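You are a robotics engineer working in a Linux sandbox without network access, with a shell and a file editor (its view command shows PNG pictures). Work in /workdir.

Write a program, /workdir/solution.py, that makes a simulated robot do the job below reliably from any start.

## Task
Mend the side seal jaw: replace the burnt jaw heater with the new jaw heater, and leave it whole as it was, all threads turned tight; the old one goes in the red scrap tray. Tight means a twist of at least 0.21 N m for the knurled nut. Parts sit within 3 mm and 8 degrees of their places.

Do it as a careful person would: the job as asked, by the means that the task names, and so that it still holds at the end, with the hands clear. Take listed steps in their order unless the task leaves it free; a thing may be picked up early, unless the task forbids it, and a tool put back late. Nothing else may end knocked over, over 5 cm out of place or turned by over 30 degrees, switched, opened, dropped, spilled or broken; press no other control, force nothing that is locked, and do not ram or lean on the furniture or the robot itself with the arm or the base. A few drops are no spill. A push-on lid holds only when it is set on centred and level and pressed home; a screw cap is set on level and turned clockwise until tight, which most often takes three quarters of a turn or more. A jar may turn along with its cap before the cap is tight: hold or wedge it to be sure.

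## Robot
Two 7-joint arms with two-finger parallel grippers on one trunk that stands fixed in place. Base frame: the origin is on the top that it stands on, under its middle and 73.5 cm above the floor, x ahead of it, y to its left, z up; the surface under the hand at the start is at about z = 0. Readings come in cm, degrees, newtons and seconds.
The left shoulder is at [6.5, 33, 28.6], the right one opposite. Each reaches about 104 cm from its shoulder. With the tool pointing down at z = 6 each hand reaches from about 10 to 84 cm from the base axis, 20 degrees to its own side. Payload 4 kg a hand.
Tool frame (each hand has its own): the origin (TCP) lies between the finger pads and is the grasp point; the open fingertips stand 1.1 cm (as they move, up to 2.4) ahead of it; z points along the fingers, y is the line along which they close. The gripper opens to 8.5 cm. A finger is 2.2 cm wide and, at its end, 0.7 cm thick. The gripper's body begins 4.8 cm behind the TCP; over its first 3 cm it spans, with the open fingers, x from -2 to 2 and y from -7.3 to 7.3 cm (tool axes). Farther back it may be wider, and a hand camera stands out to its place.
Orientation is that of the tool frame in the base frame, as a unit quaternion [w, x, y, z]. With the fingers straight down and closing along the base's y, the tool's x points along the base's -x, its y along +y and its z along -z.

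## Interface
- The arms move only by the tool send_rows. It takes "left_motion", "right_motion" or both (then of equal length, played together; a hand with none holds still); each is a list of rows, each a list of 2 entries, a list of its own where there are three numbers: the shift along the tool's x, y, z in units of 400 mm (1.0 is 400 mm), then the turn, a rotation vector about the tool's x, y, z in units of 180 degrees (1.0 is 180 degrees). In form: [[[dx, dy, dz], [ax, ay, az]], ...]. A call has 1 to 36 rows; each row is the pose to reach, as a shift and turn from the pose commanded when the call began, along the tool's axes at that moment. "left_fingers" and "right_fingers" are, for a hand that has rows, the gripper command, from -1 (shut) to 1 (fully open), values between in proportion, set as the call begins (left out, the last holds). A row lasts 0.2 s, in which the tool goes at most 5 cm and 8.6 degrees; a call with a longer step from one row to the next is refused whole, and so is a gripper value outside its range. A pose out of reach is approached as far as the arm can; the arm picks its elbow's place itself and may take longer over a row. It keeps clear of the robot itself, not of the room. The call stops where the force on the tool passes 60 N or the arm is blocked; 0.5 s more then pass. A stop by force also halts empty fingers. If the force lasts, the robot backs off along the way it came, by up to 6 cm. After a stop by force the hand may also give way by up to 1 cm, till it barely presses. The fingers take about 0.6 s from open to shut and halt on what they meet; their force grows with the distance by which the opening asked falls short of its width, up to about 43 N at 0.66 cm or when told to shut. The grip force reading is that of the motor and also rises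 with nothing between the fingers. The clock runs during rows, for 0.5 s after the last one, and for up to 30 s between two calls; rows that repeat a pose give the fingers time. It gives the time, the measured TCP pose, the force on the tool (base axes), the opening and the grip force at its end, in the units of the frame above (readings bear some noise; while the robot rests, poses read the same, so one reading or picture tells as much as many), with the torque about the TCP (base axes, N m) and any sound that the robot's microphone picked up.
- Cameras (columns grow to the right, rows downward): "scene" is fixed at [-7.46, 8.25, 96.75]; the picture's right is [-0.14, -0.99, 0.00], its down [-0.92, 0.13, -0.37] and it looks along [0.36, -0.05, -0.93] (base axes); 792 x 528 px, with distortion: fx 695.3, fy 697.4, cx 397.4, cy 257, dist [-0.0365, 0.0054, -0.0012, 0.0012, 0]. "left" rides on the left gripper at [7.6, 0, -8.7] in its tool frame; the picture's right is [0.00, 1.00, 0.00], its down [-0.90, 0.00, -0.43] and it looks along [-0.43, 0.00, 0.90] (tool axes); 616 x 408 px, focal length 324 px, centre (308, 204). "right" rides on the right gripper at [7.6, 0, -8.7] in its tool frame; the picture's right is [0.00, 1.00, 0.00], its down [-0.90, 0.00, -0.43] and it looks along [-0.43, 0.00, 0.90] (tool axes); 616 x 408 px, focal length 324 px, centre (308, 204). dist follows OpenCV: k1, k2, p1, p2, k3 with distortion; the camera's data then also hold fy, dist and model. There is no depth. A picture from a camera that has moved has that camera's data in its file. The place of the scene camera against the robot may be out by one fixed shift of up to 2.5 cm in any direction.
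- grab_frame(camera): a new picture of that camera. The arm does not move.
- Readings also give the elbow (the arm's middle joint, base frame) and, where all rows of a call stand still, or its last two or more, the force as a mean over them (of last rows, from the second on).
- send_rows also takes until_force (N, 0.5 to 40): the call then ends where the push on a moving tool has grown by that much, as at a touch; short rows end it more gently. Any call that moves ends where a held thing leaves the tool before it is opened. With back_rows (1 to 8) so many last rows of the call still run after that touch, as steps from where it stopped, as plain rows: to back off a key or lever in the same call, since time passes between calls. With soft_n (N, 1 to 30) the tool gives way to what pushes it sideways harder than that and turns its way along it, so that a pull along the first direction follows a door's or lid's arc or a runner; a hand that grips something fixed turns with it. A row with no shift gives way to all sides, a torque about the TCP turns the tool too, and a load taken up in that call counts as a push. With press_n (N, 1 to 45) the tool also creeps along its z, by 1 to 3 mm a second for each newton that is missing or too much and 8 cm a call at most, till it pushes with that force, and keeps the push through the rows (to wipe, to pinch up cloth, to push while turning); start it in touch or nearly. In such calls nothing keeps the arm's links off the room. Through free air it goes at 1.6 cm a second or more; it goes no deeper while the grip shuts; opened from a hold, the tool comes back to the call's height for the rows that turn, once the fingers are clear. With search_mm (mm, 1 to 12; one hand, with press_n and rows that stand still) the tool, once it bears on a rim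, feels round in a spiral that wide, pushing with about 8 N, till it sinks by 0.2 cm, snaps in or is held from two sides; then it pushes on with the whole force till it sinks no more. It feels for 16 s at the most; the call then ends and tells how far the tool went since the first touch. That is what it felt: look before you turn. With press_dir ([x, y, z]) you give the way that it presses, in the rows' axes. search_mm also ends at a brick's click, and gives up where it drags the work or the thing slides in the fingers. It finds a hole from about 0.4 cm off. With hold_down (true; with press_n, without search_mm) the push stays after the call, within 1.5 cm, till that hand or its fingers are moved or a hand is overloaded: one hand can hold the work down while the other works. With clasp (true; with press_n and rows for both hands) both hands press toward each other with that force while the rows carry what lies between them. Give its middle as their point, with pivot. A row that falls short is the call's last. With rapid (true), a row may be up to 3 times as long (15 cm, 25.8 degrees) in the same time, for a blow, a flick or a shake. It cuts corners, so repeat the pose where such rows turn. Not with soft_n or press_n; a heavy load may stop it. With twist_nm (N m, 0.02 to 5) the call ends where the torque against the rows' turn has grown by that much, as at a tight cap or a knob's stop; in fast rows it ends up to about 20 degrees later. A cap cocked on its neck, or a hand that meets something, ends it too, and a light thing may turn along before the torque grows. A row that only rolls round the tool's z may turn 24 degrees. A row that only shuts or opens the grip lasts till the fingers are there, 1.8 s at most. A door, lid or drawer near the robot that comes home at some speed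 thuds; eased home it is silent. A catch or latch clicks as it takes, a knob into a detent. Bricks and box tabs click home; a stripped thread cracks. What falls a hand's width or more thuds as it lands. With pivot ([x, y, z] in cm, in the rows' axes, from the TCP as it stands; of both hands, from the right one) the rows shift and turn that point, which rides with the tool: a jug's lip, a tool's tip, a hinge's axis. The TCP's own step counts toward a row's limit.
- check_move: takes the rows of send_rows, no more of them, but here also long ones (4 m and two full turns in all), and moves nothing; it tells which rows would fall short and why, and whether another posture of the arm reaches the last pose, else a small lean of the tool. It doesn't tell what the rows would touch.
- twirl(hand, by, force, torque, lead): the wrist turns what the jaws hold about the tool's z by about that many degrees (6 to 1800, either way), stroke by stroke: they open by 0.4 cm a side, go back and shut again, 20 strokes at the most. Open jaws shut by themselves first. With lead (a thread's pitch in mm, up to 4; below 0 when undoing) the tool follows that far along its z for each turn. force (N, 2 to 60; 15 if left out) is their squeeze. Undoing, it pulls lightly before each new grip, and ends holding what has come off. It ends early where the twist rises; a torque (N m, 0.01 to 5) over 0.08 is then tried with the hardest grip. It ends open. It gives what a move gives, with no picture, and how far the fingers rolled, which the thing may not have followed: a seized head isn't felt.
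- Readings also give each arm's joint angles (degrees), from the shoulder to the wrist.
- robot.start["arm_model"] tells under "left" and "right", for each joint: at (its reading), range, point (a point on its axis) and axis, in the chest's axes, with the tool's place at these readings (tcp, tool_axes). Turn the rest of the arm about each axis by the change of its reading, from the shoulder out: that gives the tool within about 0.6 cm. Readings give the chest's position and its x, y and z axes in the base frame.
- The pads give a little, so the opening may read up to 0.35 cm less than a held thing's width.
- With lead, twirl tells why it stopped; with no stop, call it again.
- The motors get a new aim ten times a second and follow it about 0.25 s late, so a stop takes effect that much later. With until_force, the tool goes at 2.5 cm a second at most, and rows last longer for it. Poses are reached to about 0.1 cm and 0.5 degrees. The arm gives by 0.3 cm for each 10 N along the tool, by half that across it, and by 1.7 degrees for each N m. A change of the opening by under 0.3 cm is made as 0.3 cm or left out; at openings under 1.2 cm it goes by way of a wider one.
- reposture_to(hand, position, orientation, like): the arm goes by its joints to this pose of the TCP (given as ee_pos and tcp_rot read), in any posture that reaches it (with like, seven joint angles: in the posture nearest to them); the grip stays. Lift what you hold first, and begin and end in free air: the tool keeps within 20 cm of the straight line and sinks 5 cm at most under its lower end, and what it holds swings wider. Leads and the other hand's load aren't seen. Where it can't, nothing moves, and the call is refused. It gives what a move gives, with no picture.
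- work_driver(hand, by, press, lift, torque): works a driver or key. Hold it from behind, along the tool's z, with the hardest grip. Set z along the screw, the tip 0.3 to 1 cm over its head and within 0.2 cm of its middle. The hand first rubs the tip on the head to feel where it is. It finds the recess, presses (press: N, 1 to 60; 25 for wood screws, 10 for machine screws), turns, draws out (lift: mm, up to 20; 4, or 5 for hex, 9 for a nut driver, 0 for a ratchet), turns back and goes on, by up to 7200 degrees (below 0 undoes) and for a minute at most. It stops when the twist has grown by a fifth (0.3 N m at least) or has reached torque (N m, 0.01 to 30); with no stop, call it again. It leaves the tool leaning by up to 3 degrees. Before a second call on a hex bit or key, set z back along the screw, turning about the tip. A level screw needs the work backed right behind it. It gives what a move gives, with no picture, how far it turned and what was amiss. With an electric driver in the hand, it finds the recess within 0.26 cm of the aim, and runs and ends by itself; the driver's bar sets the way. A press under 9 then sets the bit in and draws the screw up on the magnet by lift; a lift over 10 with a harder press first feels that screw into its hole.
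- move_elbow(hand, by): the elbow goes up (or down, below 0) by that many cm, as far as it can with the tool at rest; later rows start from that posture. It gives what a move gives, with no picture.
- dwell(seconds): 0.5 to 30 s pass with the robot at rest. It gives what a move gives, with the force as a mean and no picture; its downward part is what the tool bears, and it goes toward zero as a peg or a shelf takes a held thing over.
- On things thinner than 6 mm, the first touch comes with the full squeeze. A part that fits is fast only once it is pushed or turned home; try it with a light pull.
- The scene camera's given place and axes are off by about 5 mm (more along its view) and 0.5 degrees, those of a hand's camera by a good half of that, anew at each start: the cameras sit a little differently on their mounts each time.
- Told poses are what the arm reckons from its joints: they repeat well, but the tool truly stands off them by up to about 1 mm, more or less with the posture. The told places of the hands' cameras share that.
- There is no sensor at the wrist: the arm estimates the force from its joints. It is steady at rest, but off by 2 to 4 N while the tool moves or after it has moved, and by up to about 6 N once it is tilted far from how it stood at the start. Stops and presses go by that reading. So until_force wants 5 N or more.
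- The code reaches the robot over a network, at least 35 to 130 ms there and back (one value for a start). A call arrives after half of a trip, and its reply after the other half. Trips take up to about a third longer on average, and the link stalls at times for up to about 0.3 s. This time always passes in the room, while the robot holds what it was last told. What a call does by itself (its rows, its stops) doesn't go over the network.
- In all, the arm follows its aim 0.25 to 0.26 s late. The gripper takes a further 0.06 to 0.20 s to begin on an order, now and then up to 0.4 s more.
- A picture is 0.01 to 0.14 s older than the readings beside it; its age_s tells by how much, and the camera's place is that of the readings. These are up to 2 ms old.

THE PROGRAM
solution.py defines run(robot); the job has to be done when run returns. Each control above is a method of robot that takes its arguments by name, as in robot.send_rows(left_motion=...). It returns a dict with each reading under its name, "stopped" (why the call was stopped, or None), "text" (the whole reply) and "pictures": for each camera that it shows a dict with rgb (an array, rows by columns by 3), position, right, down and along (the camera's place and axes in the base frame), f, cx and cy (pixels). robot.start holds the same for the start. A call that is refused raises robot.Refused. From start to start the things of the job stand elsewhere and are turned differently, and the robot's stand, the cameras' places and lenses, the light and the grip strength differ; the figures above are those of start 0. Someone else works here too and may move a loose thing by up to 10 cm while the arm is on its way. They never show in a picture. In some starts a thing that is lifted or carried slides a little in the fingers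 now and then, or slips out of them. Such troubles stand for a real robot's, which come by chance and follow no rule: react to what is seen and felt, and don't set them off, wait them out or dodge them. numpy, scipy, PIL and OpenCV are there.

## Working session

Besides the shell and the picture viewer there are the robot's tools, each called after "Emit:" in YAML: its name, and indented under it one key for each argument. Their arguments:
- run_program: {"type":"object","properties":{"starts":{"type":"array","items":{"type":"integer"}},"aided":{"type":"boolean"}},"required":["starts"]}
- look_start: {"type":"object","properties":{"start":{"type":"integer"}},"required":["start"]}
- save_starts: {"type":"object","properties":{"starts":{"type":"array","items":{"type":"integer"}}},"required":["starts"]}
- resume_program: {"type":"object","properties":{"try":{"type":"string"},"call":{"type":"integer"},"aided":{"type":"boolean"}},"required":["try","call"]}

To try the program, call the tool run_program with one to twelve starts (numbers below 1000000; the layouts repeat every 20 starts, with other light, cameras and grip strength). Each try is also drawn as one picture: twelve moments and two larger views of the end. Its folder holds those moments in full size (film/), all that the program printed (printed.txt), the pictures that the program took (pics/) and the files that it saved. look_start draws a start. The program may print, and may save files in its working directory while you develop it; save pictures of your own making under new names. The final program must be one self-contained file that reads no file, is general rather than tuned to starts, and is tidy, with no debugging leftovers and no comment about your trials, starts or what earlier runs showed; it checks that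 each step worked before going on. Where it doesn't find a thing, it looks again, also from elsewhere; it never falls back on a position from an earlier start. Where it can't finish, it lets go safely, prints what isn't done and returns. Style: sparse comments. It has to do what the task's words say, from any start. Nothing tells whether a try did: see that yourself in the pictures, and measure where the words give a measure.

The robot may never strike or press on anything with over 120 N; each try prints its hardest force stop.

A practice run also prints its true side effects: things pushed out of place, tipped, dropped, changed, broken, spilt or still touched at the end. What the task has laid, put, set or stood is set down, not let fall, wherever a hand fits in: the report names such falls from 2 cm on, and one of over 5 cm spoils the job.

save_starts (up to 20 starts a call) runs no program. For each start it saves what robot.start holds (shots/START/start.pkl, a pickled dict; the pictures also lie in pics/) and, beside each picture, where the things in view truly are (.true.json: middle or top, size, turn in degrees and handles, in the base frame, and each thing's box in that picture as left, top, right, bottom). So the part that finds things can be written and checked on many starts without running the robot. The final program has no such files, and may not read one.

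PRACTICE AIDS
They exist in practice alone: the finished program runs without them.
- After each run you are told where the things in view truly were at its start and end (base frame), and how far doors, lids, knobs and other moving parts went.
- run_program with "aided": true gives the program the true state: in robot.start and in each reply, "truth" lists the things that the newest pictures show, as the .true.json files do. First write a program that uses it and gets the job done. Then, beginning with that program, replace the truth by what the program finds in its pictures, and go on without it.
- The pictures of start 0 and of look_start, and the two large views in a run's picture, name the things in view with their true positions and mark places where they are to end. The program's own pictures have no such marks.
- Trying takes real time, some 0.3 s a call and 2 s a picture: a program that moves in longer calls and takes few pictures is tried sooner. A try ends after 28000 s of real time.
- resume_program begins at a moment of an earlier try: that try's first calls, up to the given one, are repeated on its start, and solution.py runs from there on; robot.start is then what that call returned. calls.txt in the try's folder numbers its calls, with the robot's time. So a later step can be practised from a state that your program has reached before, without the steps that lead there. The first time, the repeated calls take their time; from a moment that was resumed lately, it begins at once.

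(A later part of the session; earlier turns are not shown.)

Emit:
run_program:
  starts: [1,2,3,4,5,6,7,9,12,13,15,18]
  aided: true

```text
start 1: the program ran to its end; ended at 58 s after 35 calls; force stops 0; side effects: jaw heater is still touched; picture: runs/009_start1/film.png
truly, at the start (base frame, cm): side seal jaw middle [40.8, 9.5, 7.2], turned -115.0 degrees; jaw heater middle [51.0, -6.6, 5.0], turned -119.0 degrees; terminal bar middle [40.8, 9.5, 11.8], turned -115.0 degrees; heat guard middle [40.8, 9.5, 11.5], turned -115.0 degrees; knurled nut middle [42.8, 13.6, 13.7], turned -115.0 degrees; knurled nut middle [38.9, 5.3, 13.7], turned -115.0 degrees; heater holder middle [47.8, -12.5, 1.7], turned -119.0 degrees; scrap tray middle [30.5, -17.0, 2.5], turned -90.0 degrees; leaflet middle [66.3, 9.5, 13.3], turned -89.0 degrees
truly, at the end (base frame, cm): side seal jaw middle [40.8, 9.5, 7.2], turned -115.0 degrees; jaw heater middle [51.0, -6.7, 19.7], turned -89.0 degrees; terminal bar middle [40.8, 9.5, 11.8], turned -115.0 degrees; heat guard middle [40.8, 9.5, 11.5], turned -115.0 degrees; knurled nut middle [42.8, 13.6, 13.7], turned -115.0 degrees; knurled nut middle [38.9, 5.3, 13.7], turned -115.0 degrees; red scrap tray top [30.5, -17.0, 0.4], turned -90.0 degrees; heater holder middle [47.8, -12.5, 1.7], turned -119.0 degrees; leaflet middle [66.3, 9.5, 13.3], turned -89.0 degrees; scrap tray middle [30.5, -17.0, 2.5], turned -90.0 degrees
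survey t 9.9 [45.02, -17.97, 38.02] F [-0.3, -0.6, -0.1] Tz 0.02 g 8.53 J [20, 14, -1, 76, 0, 90, -21] 
survey t 19.7 [42.01, 20.01, 37.98] F [1.4, -0.7, -3.5] Tz -0.09 g 8.53 J [18, 9, -2, 83, 0, 88, -20] 
scores 12.560808124606192 8.508411624714533
jaw t 26.7 [40.79, 9.58, 26.03] F [1.1, -0.8, 0.7] Tz 0.05 g 8.53 J [19, 19, -20, 94, 7, 69, 74] 
jaw t 27.8 [40.73, 9.54, 19.87] F [1.0, 0.4, -1.1] Tz -0.13 g 8.53 J [19, 23, -20, 100, 9, 58, 72] 
jaw t 33.4 [40.76, 9.5, 19.99] F [1.5, 0.8, -2.6] Tz -0.2 g 8.53 J [45, 22, 15, 101, -7, 58, -73] 
jaw t 39.0 [40.82, 9.43, 18.55] F [0.6, 0.2, -0.7] Tz -0.1 g 8.53 J [18, 24, -22, 102, 11, 56, 71] 
holder t 43.4 [50.98, -6.63, 22.06] F [1.4, 0.3, -0.4] Tz -0.17 g 3.47 J [40, 44, -4, 57, 3, 79, -2] 
grip t 47.6 [51.08, -6.59, 9.45] F [0.1, 0.8, 0.9] Tz 0.05 g 1.61 J [40, 50, -2, 68, 2, 62, -2] 
held 47.6 gap 1.61 rel [([-0.0, 0.1, 4.5], 1, [51.0, -6.6, 5.0])]
lifted 50.3 gap 1.61 rel [([-0.0, -0.0, 4.4], 1, [50.9, -6.5, 19.4])]
carried 52.1 gap 1.61 rel [([-0.0, 0.0, 4.4], 1, [40.0, 7.7, 19.6])]
carried 53.9 gap 1.61 rel [([-0.1, -0.0, 4.4], 0, [50.9, -6.6, 19.4])]
carried 55.7 gap 1.61 rel [([-0.0, -0.0, 4.5], 0, [40.0, 7.8, 19.5])]
carried 57.5 gap 1.61 rel [([-0.0, 0.0, 4.4], 1, [51.0, -6.7, 19.7])]
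stop None

start 2: the program ran to its end; ended at 57 s after 35 calls; force stops 0; side effects: jaw heater is still touched; picture: runs/009_start2/film.png
truly, at the start (base frame, cm): side seal jaw middle [29.0, 21.1, 7.2], turned -104.0 degrees; jaw heater middle [51.7, -11.1, 5.0], turned -98.0 degrees; jaw heater middle [28.5, 19.1, 7.2], turned -104.0 degrees; terminal bar middle [29.0, 21.1, 11.8], turned -104.0 degrees; heat guard middle [29.0, 21.1, 11.5], turned -104.0 degrees; knurled nut middle [30.1, 25.6, 13.7], turned -104.0 degrees; knurled nut middle [27.9, 16.7, 13.7], turned -104.0 degrees; burnt jaw heater middle [29.5, 23.2, 7.2], turned -104.0 degrees; red scrap tray top [30.5, -17.0, 0.4], turned -90.0 degrees; scrap tray middle [30.5, -17.0, 2.5], turned -90.0 degrees; leaflet middle [64.4, 22.5, 13.3], turned -92.0 degrees; heater holder middle [50.8, -17.7, 1.7], turned -98.0 degrees
truly, at the end (base frame, cm): side seal jaw middle [29.0, 21.1, 7.2], turned -104.0 degrees; jaw heater middle [51.8, -11.1, 19.7], turned -78.0 degrees; jaw heater middle [28.5, 19.1, 7.2], turned -104.0 degrees; terminal bar middle [29.0, 21.1, 11.8], turned -104.0 degrees; heat guard middle [29.0, 21.1, 11.5], turned -104.0 degrees; knurled nut middle [30.1, 25.6, 13.7], turned -104.0 degrees; knurled nut middle [27.9, 16.7, 13.7], turned -104.0 degrees; burnt jaw heater middle [29.5, 23.2, 7.2], turned -104.0 degrees; red scrap tray top [30.5, -17.0, 0.4], turned -90.0 degrees; heater holder middle [50.8, -17.7, 1.7], turned -98.0 degrees; scrap tray middle [30.5, -17.0, 2.5], turned -90.0 degrees; leaflet middle [64.4, 22.5, 13.3], turned -92.0 degrees
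survey t 9.1 [45.04, -18.04, 38.01] F [-0.1, 0.1, 0.7] Tz 0.05 g 8.53 J [22, 14, 1, 77, 0, 89, -20] 
survey t 16.5 [42.03, 19.97, 37.97] F [0.0, 1.2, -0.2] Tz 0.02 g 8.53 J [17, 10, -4, 82, 1, 88, -20] 
scores 4.273755138000869 5.23941173873331
jaw t 23.7 [28.97, 21.1, 25.97] F [1.0, -0.1, 1.2] Tz 0.01 g 8.53 J [16, -3, -11, 119, -1, 64, 78] 
jaw t 24.7 [29.0, 21.05, 20.01] F [0.2, 0.0, 1.4] Tz -0.07 g 8.53 J [16, 2, -11, 127, 0, 51, 80] 
jaw t 30.3 [29.0, 21.08, 20.02] F [0.0, -0.5, 0.1] Tz 0.05 g 8.53 J [20, 2, -7, 127, 0, 51, -80] 
jaw t 35.6 [29.02, 21.12, 18.55] F [0.2, 0.7, 1.1] Tz 0.0 g 8.53 J [12, 4, -15, 128, 1, 48, 76] 
holder t 39.5 [51.72, -11.12, 21.73] F [-0.3, 0.8, -0.1] Tz -0.02 g 3.48 J [43, 50, -1, 45, 0, 85, 0] 
grip t 42.9 [51.59, -11.12, 9.43] F [-0.1, 1.4, 0.2] Tz 0.02 g 1.61 J [44, 55, -1, 58, 1, 67, -1] 
held 42.9 gap 1.61 rel [([0.1, -0.1, 4.4], 1, [51.7, -11.1, 5.0])]
lifted 45.5 gap 1.61 rel [([0.1, -0.0, 4.4], 0, [51.8, -11.1, 19.5])]
carried 48.3 gap 1.61 rel [([0.0, 0.0, 4.4], 1, [28.4, 19.1, 19.7])]
carried 51.0 gap 1.61 rel [([0.1, -0.0, 4.4], 0, [51.7, -11.3, 19.5])]
carried 53.8 gap 1.56 rel [([0.0, 0.0, 4.4], 0, [28.6, 19.2, 19.7])]
carried 57.2 gap 1.56 rel [([0.0, 0.0, 4.4], 0, [51.8, -11.1, 19.7])]
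stop None

start 3: the program ran to its end; ended at 60 s after 34 calls; force stops 0; side effects: jaw heater is still touched; picture: runs/009_start3/film.png
truly, at the start (base frame, cm): side seal jaw middle [31.4, 31.5, 7.2], turned -125.0 degrees; jaw heater middle [48.9, -6.4, 5.0], turned -100.0 degrees; jaw heater middle [30.2, 29.7, 7.2], turned -125.0 degrees; heat probe middle [31.4, 31.5, 7.9], turned -125.0 degrees; terminal bar middle [31.4, 31.5, 11.8], turned -125.0 degrees; heat guard middle [31.4, 31.5, 11.5], turned -125.0 degrees; knurled nut middle [34.1, 35.2, 13.7], turned -125.0 degrees; knurled nut middle [28.8, 27.7, 13.7], turned -125.0 degrees; burnt jaw heater middle [32.6, 33.2, 7.2], turned -125.0 degrees; red scrap tray top [30.5, -12.0, 0.4], turned -90.0 degrees; scrap tray middle [30.5, -12.0, 2.5], turned -90.0 degrees; heater holder middle [47.8, -13.0, 1.7], turned -100.0 degrees; leaflet middle [64.8, 20.2, 13.3], turned -94.0 degrees
truly, at the end (base frame, cm): side seal jaw middle [31.4, 31.5, 7.2], turned -125.0 degrees; jaw heater middle [48.8, -6.5, 19.8], turned -70.0 degrees; jaw heater middle [30.2, 29.7, 7.2], turned -125.0 degrees; heat probe middle [31.4, 31.5, 7.9], turned -125.0 degrees; heat guard middle [31.4, 31.5, 11.5], turned -125.0 degrees; knurled nut middle [34.1, 35.2, 13.7], turned -125.0 degrees; knurled nut middle [28.8, 27.7, 13.7], turned -125.0 degrees; burnt jaw heater middle [32.6, 33.2, 7.2], turned -125.0 degrees; red scrap tray top [30.5, -12.0, 0.4], turned -90.0 degrees; heater holder middle [47.8, -13.0, 1.7], turned -100.0 degrees; scrap tray middle [30.5, -12.0, 2.5], turned -90.0 degrees; leaflet middle [64.8, 20.2, 13.3], turned -94.0 degrees
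survey t 9.7 [45.0, -18.06, 37.95] F [0.7, -0.9, 0.9] Tz 0.02 g 8.53 J [21, 14, 0, 77, 0, 89, -20] 
survey t 18.0 [41.97, 20.01, 38.05] F [0.1, 1.0, -2.8] Tz -0.1 g 8.53 J [22, 9, 3, 83, 0, 88, -19] 
scores 3.3540769042863054 -4.622289550486784
jaw t 24.0 [31.35, 31.45, 25.92] F [0.9, 2.2, -1.6] Tz -0.08 g 8.53 J [14, -4, 10, 120, 1, 64, -59] 
jaw t 28.4 [31.45, 31.55, 20.0] F [-1.0, 0.2, 0.6] Tz -0.08 g 8.53 J [15, 1, 12, 128, 0, 51, 81] 
jaw t 34.0 [31.41, 31.61, 20.08] F [-1.0, -0.8, -0.7] Tz -0.17 g 8.53 J [16, 1, 13, 128, 0, 51, -79] 
jaw t 35.2 [31.33, 31.49, 18.47] F [0.7, 1.3, 0.3] Tz -0.1 g 8.53 J [15, 3, 13, 130, -1, 48, -57] 
holder t 40.1 [48.92, -6.43, 21.94] F [0.2, -0.8, -1.0] Tz 0.01 g 3.48 J [38, 42, -10, 62, 6, 77, -4] 
grip t 43.5 [48.92, -6.4, 9.35] F [-2.3, -0.3, 0.4] Tz -0.14 g 1.59 J [38, 49, -9, 72, 8, 59, -5] 
held 43.5 gap 1.59 rel [([0.0, 0.0, 4.4], 0, [48.9, -6.4, 5.0])]
lifted 46.9 gap 1.59 rel [([-0.1, 0.0, 4.4], 0, [48.8, -6.4, 19.5])]
carried 50.1 gap 1.59 rel [([-0.0, 0.0, 4.4], 1, [30.4, 29.9, 19.6])]
carried 53.7 gap 1.59 rel [([-0.1, 0.0, 4.3], 0, [49.0, -6.3, 19.5])]
carried 57.0 gap 1.59 rel [([-0.1, 0.0, 4.3], 0, [30.2, 29.8, 19.8])]
carried 60.3 gap 1.59 rel [([-0.0, 0.1, 4.3], 0, [48.9, -6.5, 19.8])]
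stop None

start 4: the program ran to its end; ended at 54 s after 34 calls; force stops 0; side effects: jaw heater is still touched; picture: runs/009_start4/film.png
truly, at the start (base frame, cm): side seal jaw middle [33.8, 5.5, 7.2], turned -54.0 degrees; jaw heater middle [41.1, -12.5, 5.0], turned -61.0 degrees; heat guard middle [33.8, 5.5, 11.5], turned -54.0 degrees; knurled nut middle [31.2, 9.2, 13.7], turned -54.0 degrees; knurled nut middle [36.5, 1.8, 13.7], turned -54.0 degrees; red scrap tray top [30.5, -27.0, 0.4], turned -90.0 degrees; heater holder middle [44.3, -18.4, 1.7], turned -61.0 degrees; leaflet middle [65.8, 2.4, 13.3], turned -91.0 degrees; scrap tray middle [30.5, -27.0, 2.5], turned -90.0 degrees
truly, at the end (base frame, cm): side seal jaw middle [33.8, 5.5, 7.2], turned -54.0 degrees; jaw heater middle [41.0, -12.5, 19.6], turned -31.0 degrees; terminal bar middle [33.8, 5.5, 11.8], turned -54.0 degrees; heat guard middle [33.8, 5.5, 11.5], turned -54.0 degrees; knurled nut middle [31.2, 9.2, 13.7], turned -54.0 degrees; knurled nut middle [36.5, 1.8, 13.7], turned -54.0 degrees; red scrap tray top [30.5, -27.0, 0.4], turned -90.0 degrees; heater holder middle [44.3, -18.4, 1.7], turned -61.0 degrees; scrap tray middle [30.5, -27.0, 2.5], turned -90.0 degrees; leaflet middle [65.8, 2.4, 13.3], turned -91.0 degrees
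survey t 9.9 [45.05, -17.96, 37.98] F [-3.7, 0.7, 0.5] Tz 0.07 g 8.53 J [20, 14, -2, 76, 0, 89, -21] 
survey t 19.5 [41.97, 19.99, 38.03] F [-0.1, -0.7, 0.4] Tz -0.14 g 8.53 J [20, 10, 0, 82, 0, 88, -20] 
scores 12.455777990554981 11.375856720826356
jaw t 25.7 [33.86, 5.43, 25.89] F [0.5, -0.1, 2.0] Tz 0.02 g 8.53 J [33, 15, -15, 99, 5, 66, 5] 
jaw t 28.4 [33.84, 5.54, 20.07] F [0.7, -1.5, 1.4] Tz 0.02 g 8.53 J [23, 21, -29, 105, 12, 57, 68] 
jaw t 34.0 [33.75, 5.52, 20.02] F [0.0, -1.7, 1.7] Tz 0.02 g 8.53 J [48, 18, 4, 106, -1, 56, -78] 
jaw t 37.1 [33.82, 5.5, 18.43] F [-0.4, -0.3, 0.6] Tz 0.0 g 8.53 J [34, 20, -13, 107, 6, 53, 4] 
holder t 40.0 [41.13, -12.54, 21.99] F [-0.5, 0.0, 0.2] Tz 0.06 g 3.48 J [46, 41, -12, 64, 8, 76, -6] 
grip t 43.5 [41.06, -12.47, 9.35] F [-0.5, -0.6, 0.9] Tz -0.06 g 1.56 J [46, 48, -11, 75, 10, 58, -6] 
held 43.5 gap 1.56 rel [([-0.1, -0.1, 4.3], 0, [41.1, -12.4, 5.0])]
lifted 46.2 gap 1.56 rel [([-0.0, -0.0, 4.3], 1, [41.1, -12.5, 19.8])]
carried 47.9 gap 1.56 rel [([-0.1, -0.1, 4.4], 1, [34.9, 4.0, 19.7])]
carried 50.3 gap 1.56 rel [([-0.1, -0.0, 4.3], 1, [41.0, -12.4, 19.6])]
carried 52.1 gap 1.56 rel [([-0.0, -0.0, 4.3], 1, [35.0, 4.0, 19.6])]
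carried 53.8 gap 1.56 rel [([-0.1, -0.1, 4.4], 1, [41.0, -12.5, 19.6])]
stop None

start 5: the program ran to its end; ended at 56 s after 35 calls; force stops 0; side effects: jaw heater is still touched; picture: runs/009_start5/film.png
truly, at the start (base frame, cm): side seal jaw middle [29.7, 9.3, 7.2], turned -120.0 degrees; jaw heater middle [46.7, -4.4, 5.0], turned -97.0 degrees; jaw heater middle [28.6, 7.5, 7.2], turned -120.0 degrees; terminal bar middle [29.7, 9.3, 11.8], turned -120.0 degrees; heat guard middle [29.7, 9.3, 11.5], turned -120.0 degrees; knurled nut middle [32.0, 13.2, 13.7], turned -120.0 degrees; knurled nut middle [27.4, 5.3, 13.7], turned -120.0 degrees; burnt jaw heater middle [30.8, 11.1, 7.2], turned -120.0 degrees; heater holder middle [45.9, -11.1, 1.7], turned -97.0 degrees; scrap tray middle [30.5, -17.0, 2.5], turned -90.0 degrees; leaflet middle [64.9, 3.1, 13.3], turned -86.0 degrees
truly, at the end (base frame, cm): side seal jaw middle [29.7, 9.3, 7.2], turned -120.0 degrees; jaw heater middle [46.7, -4.5, 19.4], turned -67.0 degrees; jaw heater middle [28.6, 7.5, 7.2], turned -120.0 degrees; terminal bar middle [29.7, 9.3, 11.8], turned -120.0 degrees; heat guard middle [29.7, 9.3, 11.5], turned -120.0 degrees; knurled nut middle [32.0, 13.2, 13.7], turned -120.0 degrees; knurled nut middle [27.4, 5.3, 13.7], turned -120.0 degrees; burnt jaw heater middle [30.8, 11.1, 7.2], turned -120.0 degrees; red scrap tray top [30.5, -17.0, 0.4], turned -90.0 degrees; heater holder middle [45.9, -11.1, 1.7], turned -97.0 degrees; leaflet middle [64.9, 3.1, 13.3], turned -86.0 degrees; scrap tray middle [30.5, -17.0, 2.5], turned -90.0 degrees
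survey t 9.8 [44.98, -17.97, 38.01] F [-0.5, -0.4, 1.5] Tz 0.08 g 8.51 J [20, 14, -1, 76, 0, 89, -21] 
survey t 20.1 [41.97, 20.02, 38.01] F [0.6, 1.0, 0.7] Tz -0.22 g 8.51 J [18, 10, -2, 82, 0, 88, -20] 
scores 11.078730352692741 10.437288874421547
jaw t 26.9 [29.75, 9.14, 26.03] F [-0.8, -2.1, -1.0] Tz -0.08 g 8.51 J [24, 8, -24, 108, 4, 65, 71] 
jaw t 27.9 [29.65, 9.29, 20.02] F [-0.9, -0.6, -1.4] Tz 0.05 g 8.51 J [24, 13, -24, 115, 6, 53, 73] 
jaw t 33.5 [29.74, 9.31, 20.08] F [0.0, 0.4, -0.7] Tz -0.02 g 8.51 J [45, 11, 1, 115, 0, 53, -79] 
jaw t 38.8 [29.71, 9.31, 18.53] F [-0.9, 0.9, -0.8] Tz -0.03 g 8.51 J [25, 14, -24, 116, 7, 50, 67] 
holder t 42.6 [46.62, -4.49, 21.89] F [-1.0, -0.9, -0.9] Tz -0.07 g 3.47 J [40, 37, -4, 70, 3, 73, -2] 
grip t 45.9 [46.7, -4.38, 9.49] F [-1.6, -0.6, 1.5] Tz 0.14 g 1.6 J [40, 45, -4, 81, 3, 55, -2] 
held 45.9 gap 1.6 rel [([-0.0, 0.0, 4.5], 0, [46.7, -4.4, 5.0])]
lifted 48.5 gap 1.6 rel [([-0.1, 0.0, 4.5], 0, [46.6, -4.4, 19.5])]
carried 50.3 gap 1.6 rel [([-0.0, -0.0, 4.5], 1, [28.7, 7.7, 19.4])]
carried 52.3 gap 1.6 rel [([-0.1, -0.0, 4.5], 0, [46.7, -4.5, 19.5])]
carried 54.1 gap 1.6 rel [([-0.1, -0.0, 4.5], 0, [28.5, 7.6, 19.6])]
carried 55.9 gap 1.6 rel [([-0.1, -0.0, 4.5], 1, [46.7, -4.4, 19.4])]
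stop None

start 6: the program ran to its end; ended at 57 s after 34 calls; force stops 0; side effects: jaw heater is still touched; picture: runs/009_start6/film.png
truly, at the start (base frame, cm): side seal jaw middle [13.3, 3.5, 7.2], turned -71.0 degrees; jaw heater middle [36.4, -8.8, 5.0], turned -81.0 degrees; heat guard middle [13.3, 3.5, 11.5], turned -71.0 degrees; knurled nut middle [11.7, 7.9, 13.7], turned -71.0 degrees; knurled nut middle [14.8, -0.8, 13.7], turned -71.0 degrees; red scrap tray top [20.5, -22.0, 0.4], turned -90.0 degrees; heater holder middle [37.5, -15.5, 1.7], turned -81.0 degrees; leaflet middle [55.7, -1.0, 13.3], turned -90.0 degrees; scrap tray middle [20.5, -22.0, 2.5], turned -90.0 degrees
truly, at the end (base frame, cm): side seal jaw middle [13.3, 3.5, 7.2], turned -71.0 degrees; jaw heater middle [36.4, -8.8, 19.5], turned -51.0 degrees; terminal bar middle [13.3, 3.5, 11.8], turned -71.0 degrees; heat guard middle [13.3, 3.5, 11.5], turned -71.0 degrees; knurled nut middle [11.7, 7.9, 13.7], turned -71.0 degrees; knurled nut middle [14.8, -0.8, 13.7], turned -71.0 degrees; red scrap tray top [20.5, -22.0, 0.4], turned -90.0 degrees; heater holder middle [37.5, -15.5, 1.7], turned -81.0 degrees; leaflet middle [55.7, -1.0, 13.3], turned -90.0 degrees; scrap tray middle [20.5, -22.0, 2.5], turned -90.0 degrees
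survey t 9.7 [45.05, -17.96, 38.01] F [-0.1, 1.2, 1.3] Tz -0.1 g 8.51 J [21, 14, 1, 76, 0, 89, -21] 
survey t 19.4 [41.99, 19.95, 38.0] F [-0.8, 0.1, 1.2] Tz -0.15 g 8.51 J [19, 10, -1, 83, 0, 88, -20] 
scores 6.3831282976956345 12.840293158866995
jaw t 25.3 [13.37, 3.45, 25.82] F [-0.7, 1.1, -0.3] Tz -0.17 g 8.51 J [48, 4, -30, 112, 3, 64, -9] 
jaw t 28.5 [13.3, 3.52, 19.94] F [0.6, -0.1, 0.3] Tz -0.3 g 8.51 J [40, 11, -40, 119, 9, 52, 71] 
jaw t 34.1 [13.33, 3.49, 20.04] F [-1.0, -0.6, 2.2] Tz -0.23 g 8.51 J [60, 8, -18, 120, 3, 52, -83] 
jaw t 36.8 [13.28, 3.55, 18.45] F [0.8, 0.3, 1.5] Tz -0.02 g 8.51 J [54, 11, -26, 121, 7, 49, -12] 
holder t 40.9 [36.39, -8.89, 22.06] F [-0.7, -0.9, 1.5] Tz -0.27 g 3.55 J [44, 33, -16, 78, 10, 70, -8] 
grip t 45.3 [36.35, -8.84, 9.37] F [-1.3, 0.8, 2.1] Tz 0.04 g 1.57 J [45, 42, -14, 88, 12, 51, -10] 
held 45.3 gap 1.57 rel [([0.1, -0.0, 4.4], 1, [36.4, -8.9, 5.0])]
lifted 48.1 gap 1.57 rel [([0.0, 0.0, 4.3], 1, [36.4, -8.8, 19.7])]
carried 50.2 gap 1.57 rel [([-0.0, -0.0, 4.3], 1, [13.9, 1.6, 19.5])]
carried 52.3 gap 1.57 rel [([0.1, -0.1, 4.4], 1, [36.6, -8.7, 19.7])]
carried 54.5 gap 1.57 rel [([-0.0, -0.0, 4.4], 1, [13.9, 1.6, 19.7])]
carried 57.3 gap 1.57 rel [([0.0, -0.0, 4.3], 1, [36.4, -8.8, 19.5])]
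stop None

start 7: the program ran to its end; ended at 63 s after 36 calls; force stops 0; side effects: jaw heater is still touched; picture: runs/009_start7/film.png
truly, at the start (base frame, cm): side seal jaw middle [22.2, 19.8, 7.2], turned -29.0 degrees; jaw heater middle [39.8, -10.3, 5.0], turned -79.0 degrees; jaw heater middle [24.0, 18.8, 7.2], turned -29.0 degrees; heat guard middle [22.2, 19.8, 11.5], turned -29.0 degrees; knurled nut middle [18.2, 22.0, 13.7], turned -29.0 degrees; knurled nut middle [26.2, 17.6, 13.7], turned -29.0 degrees; burnt jaw heater middle [20.4, 20.8, 7.2], turned -29.0 degrees; red scrap tray top [25.5, -22.0, 0.4], turned -90.0 degrees; leaflet middle [59.2, 5.8, 13.3], turned -89.0 degrees; heater holder middle [41.2, -16.9, 1.7], turned -79.0 degrees
truly, at the end (base frame, cm): side seal jaw middle [22.2, 19.8, 7.2], turned -29.0 degrees; jaw heater middle [39.8, -10.2, 19.3], turned -52.0 degrees; jaw heater middle [24.0, 18.8, 7.2], turned -29.0 degrees; terminal bar middle [22.2, 19.8, 11.8], turned -29.0 degrees; heat guard middle [22.2, 19.8, 11.5], turned -29.0 degrees; knurled nut middle [18.2, 22.0, 13.7], turned -29.0 degrees; knurled nut middle [26.2, 17.6, 13.7], turned -29.0 degrees; burnt jaw heater middle [20.4, 20.8, 7.2], turned -29.0 degrees; red scrap tray top [25.5, -22.0, 0.4], turned -90.0 degrees; heater holder middle [41.2, -16.9, 1.7], turned -79.0 degrees; scrap tray middle [25.5, -22.0, 2.5], turned -90.0 degrees; leaflet middle [59.2, 5.8, 13.3], turned -89.0 degrees
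survey t 9.2 [45.01, -18.02, 38.02] F [-1.3, 1.0, -1.8] Tz -0.04 g 8.51 J [22, 14, 2, 77, -1, 89, -20] 
survey t 17.1 [41.98, 19.95, 38.0] F [0.0, -0.2, 0.7] Tz -0.13 g 8.51 J [20, 9, 0, 83, 0, 88, -20] 
scores -1.2838524620132432 9.491649033763903
jaw t 26.4 [22.28, 19.91, 26.01] F [-0.4, 1.6, -0.5] Tz -0.02 g 8.51 J [56, 40, -34, 64, 22, 82, 64] 
jaw t 32.2 [22.2, 19.72, 19.9] F [0.1, 1.1, 0.1] Tz 0.0 g 8.51 J [74, 38, 3, 73, -2, 70, -78] 
jaw t 37.9 [22.21, 19.84, 20.08] F [-0.7, 0.9, -1.5] Tz -0.05 g 8.51 J [55, 43, -36, 71, 25, 74, 63] 
jaw t 38.9 [22.13, 19.78, 18.44] F [-1.0, 0.5, 0.8] Tz -0.06 g 8.51 J [55, 43, -35, 73, 24, 71, 60] 
holder t 43.9 [39.77, -10.22, 22.11] F [0.4, 1.2, 0.0] Tz 0.01 g 3.56 J [27, 19, -8, 101, 3, 61, -3] 
grip t 48.0 [39.83, -10.31, 9.44] F [-0.8, 0.8, -0.8] Tz 0.01 g 1.61 J [29, 31, -7, 111, 6, 39, -5] 
held 48.0 gap 1.61 rel [([0.1, 0.0, 4.4], 0, [39.9, -10.3, 5.0])]
lifted 50.7 gap 1.61 rel [([0.1, -0.0, 4.5], 1, [39.8, -10.2, 19.5])]
carried 53.5 gap 1.61 rel [([0.0, -0.0, 4.5], 0, [24.0, 18.9, 19.5])]
carried 56.2 gap 1.56 rel [([0.1, 0.0, 4.7], 0, [39.8, -10.3, 19.2])]
carried 59.8 gap 1.56 rel [([0.1, 0.0, 4.6], 0, [24.1, 19.0, 19.4])]
carried 63.3 gap 1.56 rel [([0.0, -0.0, 4.7], 0, [39.8, -10.2, 19.3])]
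stop None

start 9: the program ran to its end; ended at 56 s after 34 calls; force stops 0; side effects: jaw heater is still touched; picture: runs/009_start9/film.png
truly, at the start (base frame, cm): side seal jaw middle [22.7, 16.3, 7.2], turned -138.0 degrees; jaw heater middle [51.0, -9.7, 5.0], turned -118.0 degrees; jaw heater middle [21.2, 14.9, 7.2], turned -138.0 degrees; heat probe middle [22.7, 16.3, 7.9], turned -138.0 degrees; terminal bar middle [22.7, 16.3, 11.8], turned -138.0 degrees; heat guard middle [22.7, 16.3, 11.5], turned -138.0 degrees; knurled nut middle [26.1, 19.4, 13.7], turned -138.0 degrees; knurled nut middle [19.4, 13.2, 13.7], turned -138.0 degrees; burnt jaw heater middle [24.3, 17.7, 7.2], turned -138.0 degrees; red scrap tray top [30.5, -12.0, 0.4], turned -90.0 degrees; scrap tray middle [30.5, -12.0, 2.5], turned -90.0 degrees; heater holder middle [47.8, -15.7, 1.7], turned -118.0 degrees; leaflet middle [59.0, 20.8, 13.3], turned -94.0 degrees
truly, at the end (base frame, cm): side seal jaw middle [22.7, 16.3, 7.2], turned -138.0 degrees; jaw heater middle [51.0, -10.0, 19.7], turned -88.0 degrees; jaw heater middle [21.2, 14.9, 7.2], turned -138.0 degrees; heat probe middle [22.7, 16.3, 7.9], turned -138.0 degrees; terminal bar middle [22.7, 16.3, 11.8], turned -138.0 degrees; heat guard middle [22.7, 16.3, 11.5], turned -138.0 degrees; knurled nut middle [26.1, 19.4, 13.7], turned -138.0 degrees; knurled nut middle [19.4, 13.2, 13.7], turned -138.0 degrees; burnt jaw heater middle [24.3, 17.7, 7.2], turned -138.0 degrees; red scrap tray top [30.5, -12.0, 0.4], turned -90.0 degrees; heater holder middle [47.8, -15.7, 1.7], turned -118.0 degrees; scrap tray middle [30.5, -12.0, 2.5], turned -90.0 degrees; leaflet middle [59.0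, 20.8, 13.3], turned -94.0 degrees
survey t 9.3 [44.99, -18.04, 38.0] F [0.3, -0.3, 0.8] Tz 0.06 g 8.53 J [21, 14, 1, 77, 0, 89, -20] 
survey t 17.2 [42.01, 19.96, 37.98] F [2.4, 0.6, -0.8] Tz -0.02 g 8.53 J [20, 9, 0, 83, 0, 88, -20] 
scores 2.612375857683002 9.586674361032806
jaw t 23.5 [22.89, 16.48, 25.86] F [0.7, -1.3, -0.7] Tz 0.14 g 8.53 J [62, 32, -16, 72, 9, 77, -36] 
jaw t 25.5 [22.69, 16.22, 20.03] F [1.2, -1.6, -0.9] Tz 0.26 g 8.53 J [69, 34, -4, 80, 2, 66, -81] 
jaw t 31.1 [22.72, 16.3, 20.03] F [1.8, -1.5, -0.5] Tz 0.18 g 8.53 J [47, 41, -44, 79, 28, 71, 59] 
jaw t 34.8 [22.65, 16.29, 18.48] F [-0.1, -1.4, 0.1] Tz 0.13 g 8.53 J [62, 36, -15, 81, 10, 65, -37] 
holder t 38.6 [50.96, -9.81, 22.04] F [0.0, -1.8, -2.3] Tz 0.2 g 3.48 J [22, 31, -9, 81, 5, 68, -4] 
grip t 42.3 [51.04, -9.65, 9.52] F [2.6, -0.3, 1.1] Tz 0.12 g 1.61 J [22, 40, -8, 91, 7, 49, -6] 
held 42.3 gap 1.61 rel [([-0.2, -0.0, 4.5], 1, [50.9, -9.7, 5.0])]
lifted 44.9 gap 1.61 rel [([-0.1, -0.0, 4.5], 1, [50.9, -9.8, 19.5])]
carried 47.8 gap 1.61 rel [([-0.1, -0.1, 4.5], 1, [21.1, 14.8, 19.6])]
carried 50.4 gap 1.61 rel [([-0.1, -0.1, 4.6], 0, [50.9, -9.8, 19.4])]
carried 53.2 gap 1.61 rel [([-0.2, -0.0, 4.5], 1, [21.1, 14.9, 19.3])]
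carried 55.9 gap 1.61 rel [([-0.2, 0.1, 4.5], 1, [51.0, -10.0, 19.7])]
stop None

start 12: the program ran to its end; ended at 55 s after 34 calls; force stops 0; side effects: jaw heater is still touched; picture: runs/009_start12/film.png
truly, at the start (base frame, cm): side seal jaw middle [42.2, 4.0, 7.2], turned -106.0 degrees; jaw heater middle [40.2, -14.6, 5.0], turned -68.0 degrees; jaw heater middle [41.6, 2.0, 7.2], turned -106.0 degrees; terminal bar middle [42.2, 4.0, 11.8], turned -106.0 degrees; heat guard middle [42.2, 4.0, 11.5], turned -106.0 degrees; knurled nut middle [43.5, 8.4, 13.7], turned -106.0 degrees; knurled nut middle [40.9, -0.4, 13.7], turned -106.0 degrees; burnt jaw heater middle [42.8, 6.0, 7.2], turned -106.0 degrees; red scrap tray top [22.7, -6.9, 0.4], turned 47.0 degrees; heater holder middle [42.7, -20.8, 1.7], turned -68.0 degrees; scrap tray middle [22.7, -6.9, 2.5], turned 47.0 degrees; leaflet middle [60.5, 9.6, 13.3], turned -90.0 degrees
truly, at the end (base frame, cm): side seal jaw middle [42.2, 4.0, 7.2], turned -106.0 degrees; jaw heater middle [40.2, -14.5, 19.6], turned -38.0 degrees; jaw heater middle [41.6, 2.0, 7.2], turned -106.0 degrees; terminal bar middle [42.2, 4.0, 11.8], turned -106.0 degrees; heat guard middle [42.2, 4.0, 11.5], turned -106.0 degrees; knurled nut middle [43.5, 8.4, 13.7], turned -106.0 degrees; knurled nut middle [40.9, -0.4, 13.7], turned -106.0 degrees; burnt jaw heater middle [42.8, 6.0, 7.2], turned -106.0 degrees; heater holder middle [42.7, -20.8, 1.7], turned -68.0 degrees; scrap tray middle [22.7, -6.9, 2.5], turned 47.0 degrees; leaflet middle [60.5, 9.6, 13.3], turned -90.0 degrees
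survey t 9.6 [44.95, -17.96, 37.98] F [0.3, -1.1, 1.0] Tz 0.11 g 8.51 J [21, 14, 0, 76, 0, 89, -21] 
survey t 19.6 [41.99, 19.98, 38.03] F [1.7, -0.1, 0.6] Tz -0.19 g 8.51 J [21, 9, 2, 83, 0, 88, -19] 
scores 11.54453475014807 9.663312833576335
jaw t 26.4 [42.21, 4.03, 25.91] F [-0.6, 1.9, 0.4] Tz -0.28 g 8.51 J [25, 25, -20, 85, 9, 72, 59] 
jaw t 27.5 [42.29, 4.05, 19.97] F [1.2, 1.3, 1.1] Tz -0.24 g 8.51 J [23, 29, -23, 92, 12, 62, 69] 
jaw t 33.1 [42.23, 4.02, 20.02] F [1.4, 2.7, 0.9] Tz -0.26 g 8.51 J [49, 27, 15, 93, -7, 61, -73] 
jaw t 37.8 [42.19, 4.01, 18.42] F [0.4, 2.4, 2.7] Tz -0.17 g 8.51 J [24, 30, -22, 93, 13, 60, 56] 
holder t 40.8 [40.1, -14.61, 21.91] F [0.5, 2.8, 3.3] Tz 0.01 g 3.57 J [50, 42, -10, 61, 7, 78, -4] 
grip t 44.3 [40.22, -14.6, 9.41] F [0.9, 1.1, 3.0] Tz 0.05 g 1.6 J [50, 49, -9, 72, 8, 60, -5] 
held 44.3 gap 1.6 rel [([-0.0, 0.0, 4.4], 0, [40.2, -14.6, 5.0])]
lifted 46.9 gap 1.6 rel [([-0.1, -0.0, 4.5], 1, [40.2, -14.6, 19.7])]
carried 48.8 gap 1.6 rel [([0.0, -0.1, 4.5], 0, [41.6, 2.2, 19.5])]
carried 50.7 gap 1.6 rel [([0.0, -0.0, 4.4], 1, [40.2, -14.6, 19.5])]
carried 52.3 gap 1.6 rel [([-0.0, 0.0, 4.4], 0, [41.7, 2.1, 19.6])]
carried 54.7 gap 1.6 rel [([0.0, -0.0, 4.4], 0, [40.2, -14.5, 19.6])]
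stop None

start 13: the program ran to its end; ended at 62 s after 34 calls; force stops 0; side effects: jaw heater is still touched; picture: runs/009_start13/film.png
truly, at the start (base frame, cm): side seal jaw middle [26.2, 29.3, 7.2], turned -49.0 degrees; jaw heater middle [47.8, -6.7, 5.0], turned -92.0 degrees; jaw heater middle [27.5, 27.7, 7.2], turned -49.0 degrees; heat probe middle [26.2, 29.3, 7.9], turned -49.0 degrees; terminal bar middle [26.2, 29.3, 11.8], turned -49.0 degrees; heat guard middle [26.2, 29.3, 11.5], turned -49.0 degrees; knurled nut middle [23.2, 32.8, 13.7], turned -49.0 degrees; knurled nut middle [29.2, 25.8, 13.7], turned -49.0 degrees; burnt jaw heater middle [24.8, 30.9, 7.2], turned -49.0 degrees; red scrap tray top [28.1, 2.3, 0.4], turned -91.0 degrees; scrap tray middle [28.1, 2.3, 2.5], turned -91.0 degrees; heater holder middle [47.5, -13.5, 1.7], turned -92.0 degrees; leaflet middle [62.7, 26.9, 13.3], turned -88.0 degrees
truly, at the end (base frame, cm): side seal jaw middle [26.2, 29.3, 7.2], turned -49.0 degrees; jaw heater middle [47.9, -6.8, 19.5], turned -62.0 degrees; jaw heater middle [27.5, 27.7, 7.2], turned -49.0 degrees; heat probe middle [26.2, 29.3, 7.9], turned -49.0 degrees; terminal bar middle [26.2, 29.3, 11.8], turned -49.0 degrees; heat guard middle [26.2, 29.3, 11.5], turned -49.0 degrees; knurled nut middle [23.2, 32.8, 13.7], turned -49.0 degrees; knurled nut middle [29.2, 25.8, 13.7], turned -49.0 degrees; burnt jaw heater middle [24.8, 30.9, 7.2], turned -49.0 degrees; red scrap tray top [28.1, 2.3, 0.4], turned -91.0 degrees; heater holder middle [47.5, -13.5, 1.7], turned -92.0 degrees; scrap tray middle [28.1, 2.3, 2.5], turned -91.0 degrees; leaflet middle [62.7, 26.9, 13.3], turned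 -88.0 degrees
survey t 9.7 [45.02, -17.98, 38.01] F [-0.3, 1.2, 0.3] Tz 0.1 g 8.52 J [22, 14, 1, 77, 0, 89, -20] 
survey t 17.5 [42.0, 20.02, 38.0] F [-1.1, 0.4, -0.8] Tz -0.02 g 8.52 J [17, 10, -3, 82, 0, 88, -20] 
scores -1.2170988071808715 0.8446354720563107
jaw t 26.1 [26.48, 29.34, 25.95] F [-0.7, 0.0, -0.6] Tz 0.03 g 8.52 J [67, 57, -24, 26, 20, 100, 54] 
jaw t 31.4 [26.1, 29.22, 19.9] F [-0.1, -0.3, -0.2] Tz 0.13 g 8.52 J [71, 54, -4, 40, 3, 86, -81] 
jaw t 37.2 [26.2, 29.25, 20.0] F [0.3, -0.5, -0.3] Tz 0.03 g 8.52 J [63, 57, -30, 39, 25, 88, 70] 
jaw t 38.5 [26.18, 29.28, 18.49] F [0.6, 0.9, 1.3] Tz 0.11 g 8.52 J [64, 57, -27, 41, 22, 86, 50] 
holder t 42.9 [47.88, -6.69, 22.03] F [-0.2, 1.3, 0.2] Tz 0.13 g 3.48 J [26, 30, -10, 84, 5, 67, -4] 
grip t 46.7 [47.79, -6.67, 9.38] F [-0.2, -0.3, 1.0] Tz 0.11 g 1.59 J [27, 39, -8, 94, 7, 48, -6] 
held 46.7 gap 1.59 rel [([-0.0, 0.0, 4.4], 0, [47.8, -6.7, 5.0])]
lifted 49.3 gap 1.59 rel [([-0.1, -0.0, 4.4], 0, [47.8, -6.7, 19.7])]
carried 52.4 gap 1.59 rel [([-0.1, -0.0, 4.4], 0, [27.3, 27.6, 19.7])]
carried 55.6 gap 1.59 rel [([0.0, 0.0, 4.3], 0, [47.9, -6.8, 19.5])]
carried 58.6 gap 1.59 rel [([-0.1, -0.0, 4.4], 0, [27.5, 27.8, 19.6])]
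carried 61.8 gap 1.59 rel [([-0.1, 0.1, 4.4], 0, [47.9, -6.8, 19.5])]
stop None

start 15: the program ran to its end; ended at 56 s after 34 calls; force stops 0; side effects: jaw heater is still touched; picture: runs/009_start15/film.png
truly, at the start (base frame, cm): side seal jaw middle [33.4, 0.2, 7.2], turned -168.0 degrees; jaw heater middle [47.0, -16.3, 5.0], turned -107.0 degrees; jaw heater middle [31.4, -0.2, 7.2], turned -168.0 degrees; heat probe middle [33.4, 0.2, 7.9], turned -168.0 degrees; heat guard middle [33.4, 0.2, 11.5], turned -168.0 degrees; knurled nut middle [37.9, 1.2, 13.7], turned -168.0 degrees; knurled nut middle [28.9, -0.8, 13.7], turned -168.0 degrees; burnt jaw heater middle [35.5, 0.6, 7.2], turned -168.0 degrees; red scrap tray top [30.5, -27.0, 0.4], turned -90.0 degrees; heater holder middle [45.0, -22.8, 1.7], turned -107.0 degrees; scrap tray middle [30.5, -27.0, 2.5], turned -90.0 degrees; leaflet middle [63.0, -5.0, 13.3], turned -94.0 degrees
truly, at the end (base frame, cm): side seal jaw middle [33.4, 0.2, 7.2], turned -168.0 degrees; jaw heater middle [47.0, -16.4, 19.6], turned -77.0 degrees; jaw heater middle [31.4, -0.2, 7.2], turned -168.0 degrees; heat probe middle [33.4, 0.2, 7.9], turned -168.0 degrees; terminal bar middle [33.4, 0.2, 11.8], turned -168.0 degrees; heat guard middle [33.4, 0.2, 11.5], turned -168.0 degrees; knurled nut middle [37.9, 1.2, 13.7], turned -168.0 degrees; knurled nut middle [28.9, -0.8, 13.7], turned -168.0 degrees; burnt jaw heater middle [35.5, 0.6, 7.2], turned -168.0 degrees; red scrap tray top [30.5, -27.0, 0.4], turned -90.0 degrees; heater holder middle [45.0, -22.8, 1.7], turned -107.0 degrees; leaflet middle [63.0, -5.0, 13.3], turned -94.0 degrees; scrap tray middle [30.5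, -27.0, 2.5], turned -90.0 degrees
survey t 10.3 [45.01, -18.0, 37.99] F [-1.9, -0.8, 2.1] Tz -0.13 g 8.52 J [20, 14, -1, 77, 0, 89, -21] 
survey t 20.1 [42.01, 19.95, 38.04] F [0.3, -0.8, -0.7] Tz -0.03 g 8.52 J [19, 10, -1, 82, 0, 88, -20] 
scores 12.194848302505651 11.882553826654341
jaw t 26.1 [33.61, 0.24, 26.04] F [0.3, -0.2, -1.2] Tz 0.02 g 8.52 J [44, 19, -9, 92, 3, 69, -65] 
jaw t 31.3 [33.32, 0.08, 19.98] F [0.4, -0.6, -1.3] Tz 0.16 g 8.52 J [24, 27, -38, 98, 19, 61, 62] 
jaw t 36.9 [33.4, 0.17, 19.97] F [0.0, 0.9, -1.5] Tz 0.05 g 8.52 J [50, 22, 0, 99, 0, 58, -80] 
jaw t 38.2 [33.36, 0.2, 18.48] F [0.3, -0.5, -0.7] Tz 0.13 g 8.52 J [47, 24, -4, 101, 2, 56, -63] 
holder t 41.6 [47.07, -16.36, 21.96] F [-0.2, 0.1, -1.1] Tz 0.11 g 3.48 J [45, 53, -15, 41, 12, 88, -5] 
grip t 45.0 [47.03, -16.28, 9.33] F [-0.3, 0.5, -1.9] Tz 0.11 g 1.59 J [44, 57, -14, 55, 13, 69, -6] 
held 45.0 gap 1.59 rel [([0.0, 0.0, 4.3], 1, [47.0, -16.3, 5.0])]
lifted 47.7 gap 1.59 rel [([-0.0, 0.0, 4.4], 1, [46.9, -16.3, 19.6])]
carried 49.6 gap 1.59 rel [([0.0, 0.1, 4.4], 0, [31.4, -0.3, 19.6])]
carried 51.7 gap 1.59 rel [([0.0, 0.0, 4.3], 1, [47.0, -16.4, 19.7])]
carried 53.6 gap 1.59 rel [([-0.1, -0.0, 4.3], 1, [31.4, -0.1, 19.7])]
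carried 55.5 gap 1.59 rel [([0.0, -0.0, 4.3], 0, [47.0, -16.4, 19.6])]
stop None

start 18: the program ran to its end; ended at 57 s after 34 calls; force stops 0; side effects: jaw heater is still touched; picture: runs/009_start18/film.png
truly, at the start (base frame, cm): side seal jaw middle [30.6, 30.0, 7.2], turned -47.0 degrees; jaw heater middle [46.7, -1.5, 5.0], turned -93.0 degrees; terminal bar middle [30.6, 30.0, 11.8], turned -47.0 degrees; heat guard middle [30.6, 30.0, 11.5], turned -47.0 degrees; knurled nut middle [27.5, 33.4, 13.7], turned -47.0 degrees; knurled nut middle [33.7, 26.6, 13.7], turned -47.0 degrees; red scrap tray top [33.1, 0.2, 0.4], turned 75.0 degrees; scrap tray middle [33.1, 0.2, 2.5], turned 75.0 degrees; heater holder middle [46.3, -8.2, 1.7], turned -93.0 degrees; leaflet middle [59.8, 24.9, 13.3], turned -84.0 degrees
truly, at the end (base frame, cm): side seal jaw middle [30.6, 30.0, 7.2], turned -47.0 degrees; jaw heater middle [46.6, -1.6, 19.7], turned -63.0 degrees; terminal bar middle [30.6, 30.0, 11.8], turned -47.0 degrees; heat guard middle [30.6, 30.0, 11.5], turned -47.0 degrees; knurled nut middle [33.7, 26.6, 13.7], turned -47.0 degrees; red scrap tray top [33.1, 0.2, 0.4], turned 75.0 degrees; heater holder middle [46.3, -8.2, 1.7], turned -93.0 degrees; scrap tray middle [33.1, 0.2, 2.5], turned 75.0 degrees; leaflet middle [59.8, 24.9, 13.3], turned -84.0 degrees
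survey t 9.5 [45.05, -18.01, 38.01] F [-0.5, 1.3, 0.0] Tz 0.01 g 8.53 J [22, 14, 2, 76, 0, 89, -20] 
survey t 17.6 [42.02, 20.02, 37.97] F [1.4, 0.9, -0.2] Tz 0.02 g 8.53 J [18, 10, -2, 82, 0, 88, -20] 
scores 2.345489808629722 -0.8309935724844024
jaw t 22.8 [30.67, 30.09, 25.88] F [1.1, 0.2, -0.1] Tz 0.12 g 8.53 J [9, -5, 2, 121, 0, 64, 41] 
jaw t 24.7 [30.63, 29.92, 20.0] F [1.7, 0.2, 1.2] Tz 0.17 g 8.53 J [10, 0, 3, 129, 0, 51, 80] 
jaw t 30.3 [30.53, 30.02, 20.0] F [2.4, -0.9, 0.8] Tz 0.16 g 8.53 J [10, 0, 4, 129, 0, 51, -79] 
jaw t 34.4 [30.62, 30.02, 18.5] F [0.8, -0.6, 1.0] Tz 0.09 g 8.53 J [8, 2, 0, 130, 1, 48, 40] 
holder t 38.4 [46.7, -1.63, 21.83] F [0.6, 0.0, 0.4] Tz 0.13 g 3.49 J [38, 35, -3, 75, 2, 71, -1] 
grip t 42.0 [46.75, -1.43, 9.4] F [0.2, 0.0, 2.1] Tz 0.22 g 1.6 J [38, 43, -3, 85, 3, 52, -2] 
held 42.0 gap 1.6 rel [([-0.1, 0.0, 4.4], 1, [46.7, -1.4, 5.0])]
lifted 44.8 gap 1.6 rel [([-0.0, 0.0, 4.4], 1, [46.6, -1.5, 19.7])]
carried 47.6 gap 1.6 rel [([-0.0, 0.1, 4.4], 1, [31.9, 28.4, 19.5])]
carried 50.5 gap 1.6 rel [([-0.0, 0.0, 4.4], 1, [46.8, -1.5, 19.6])]
carried 53.9 gap 1.6 rel [([0.0, 0.0, 4.4], 1, [31.9, 28.5, 19.4])]
carried 56.7 gap 1.6 rel [([0.0, -0.0, 4.3], 1, [46.6, -1.6, 19.7])]
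stop None
```

```bash
cd /workdir; ls runs
```

```text
002_start0
003_start0
004_start0
005_start0
006_start0
007_start0
008_start0
009_start1
009_start12
009_start13
009_start15
009_start18
009_start2
009_start3
009_start4
009_start5
009_start6
009_start7
009_start9
```

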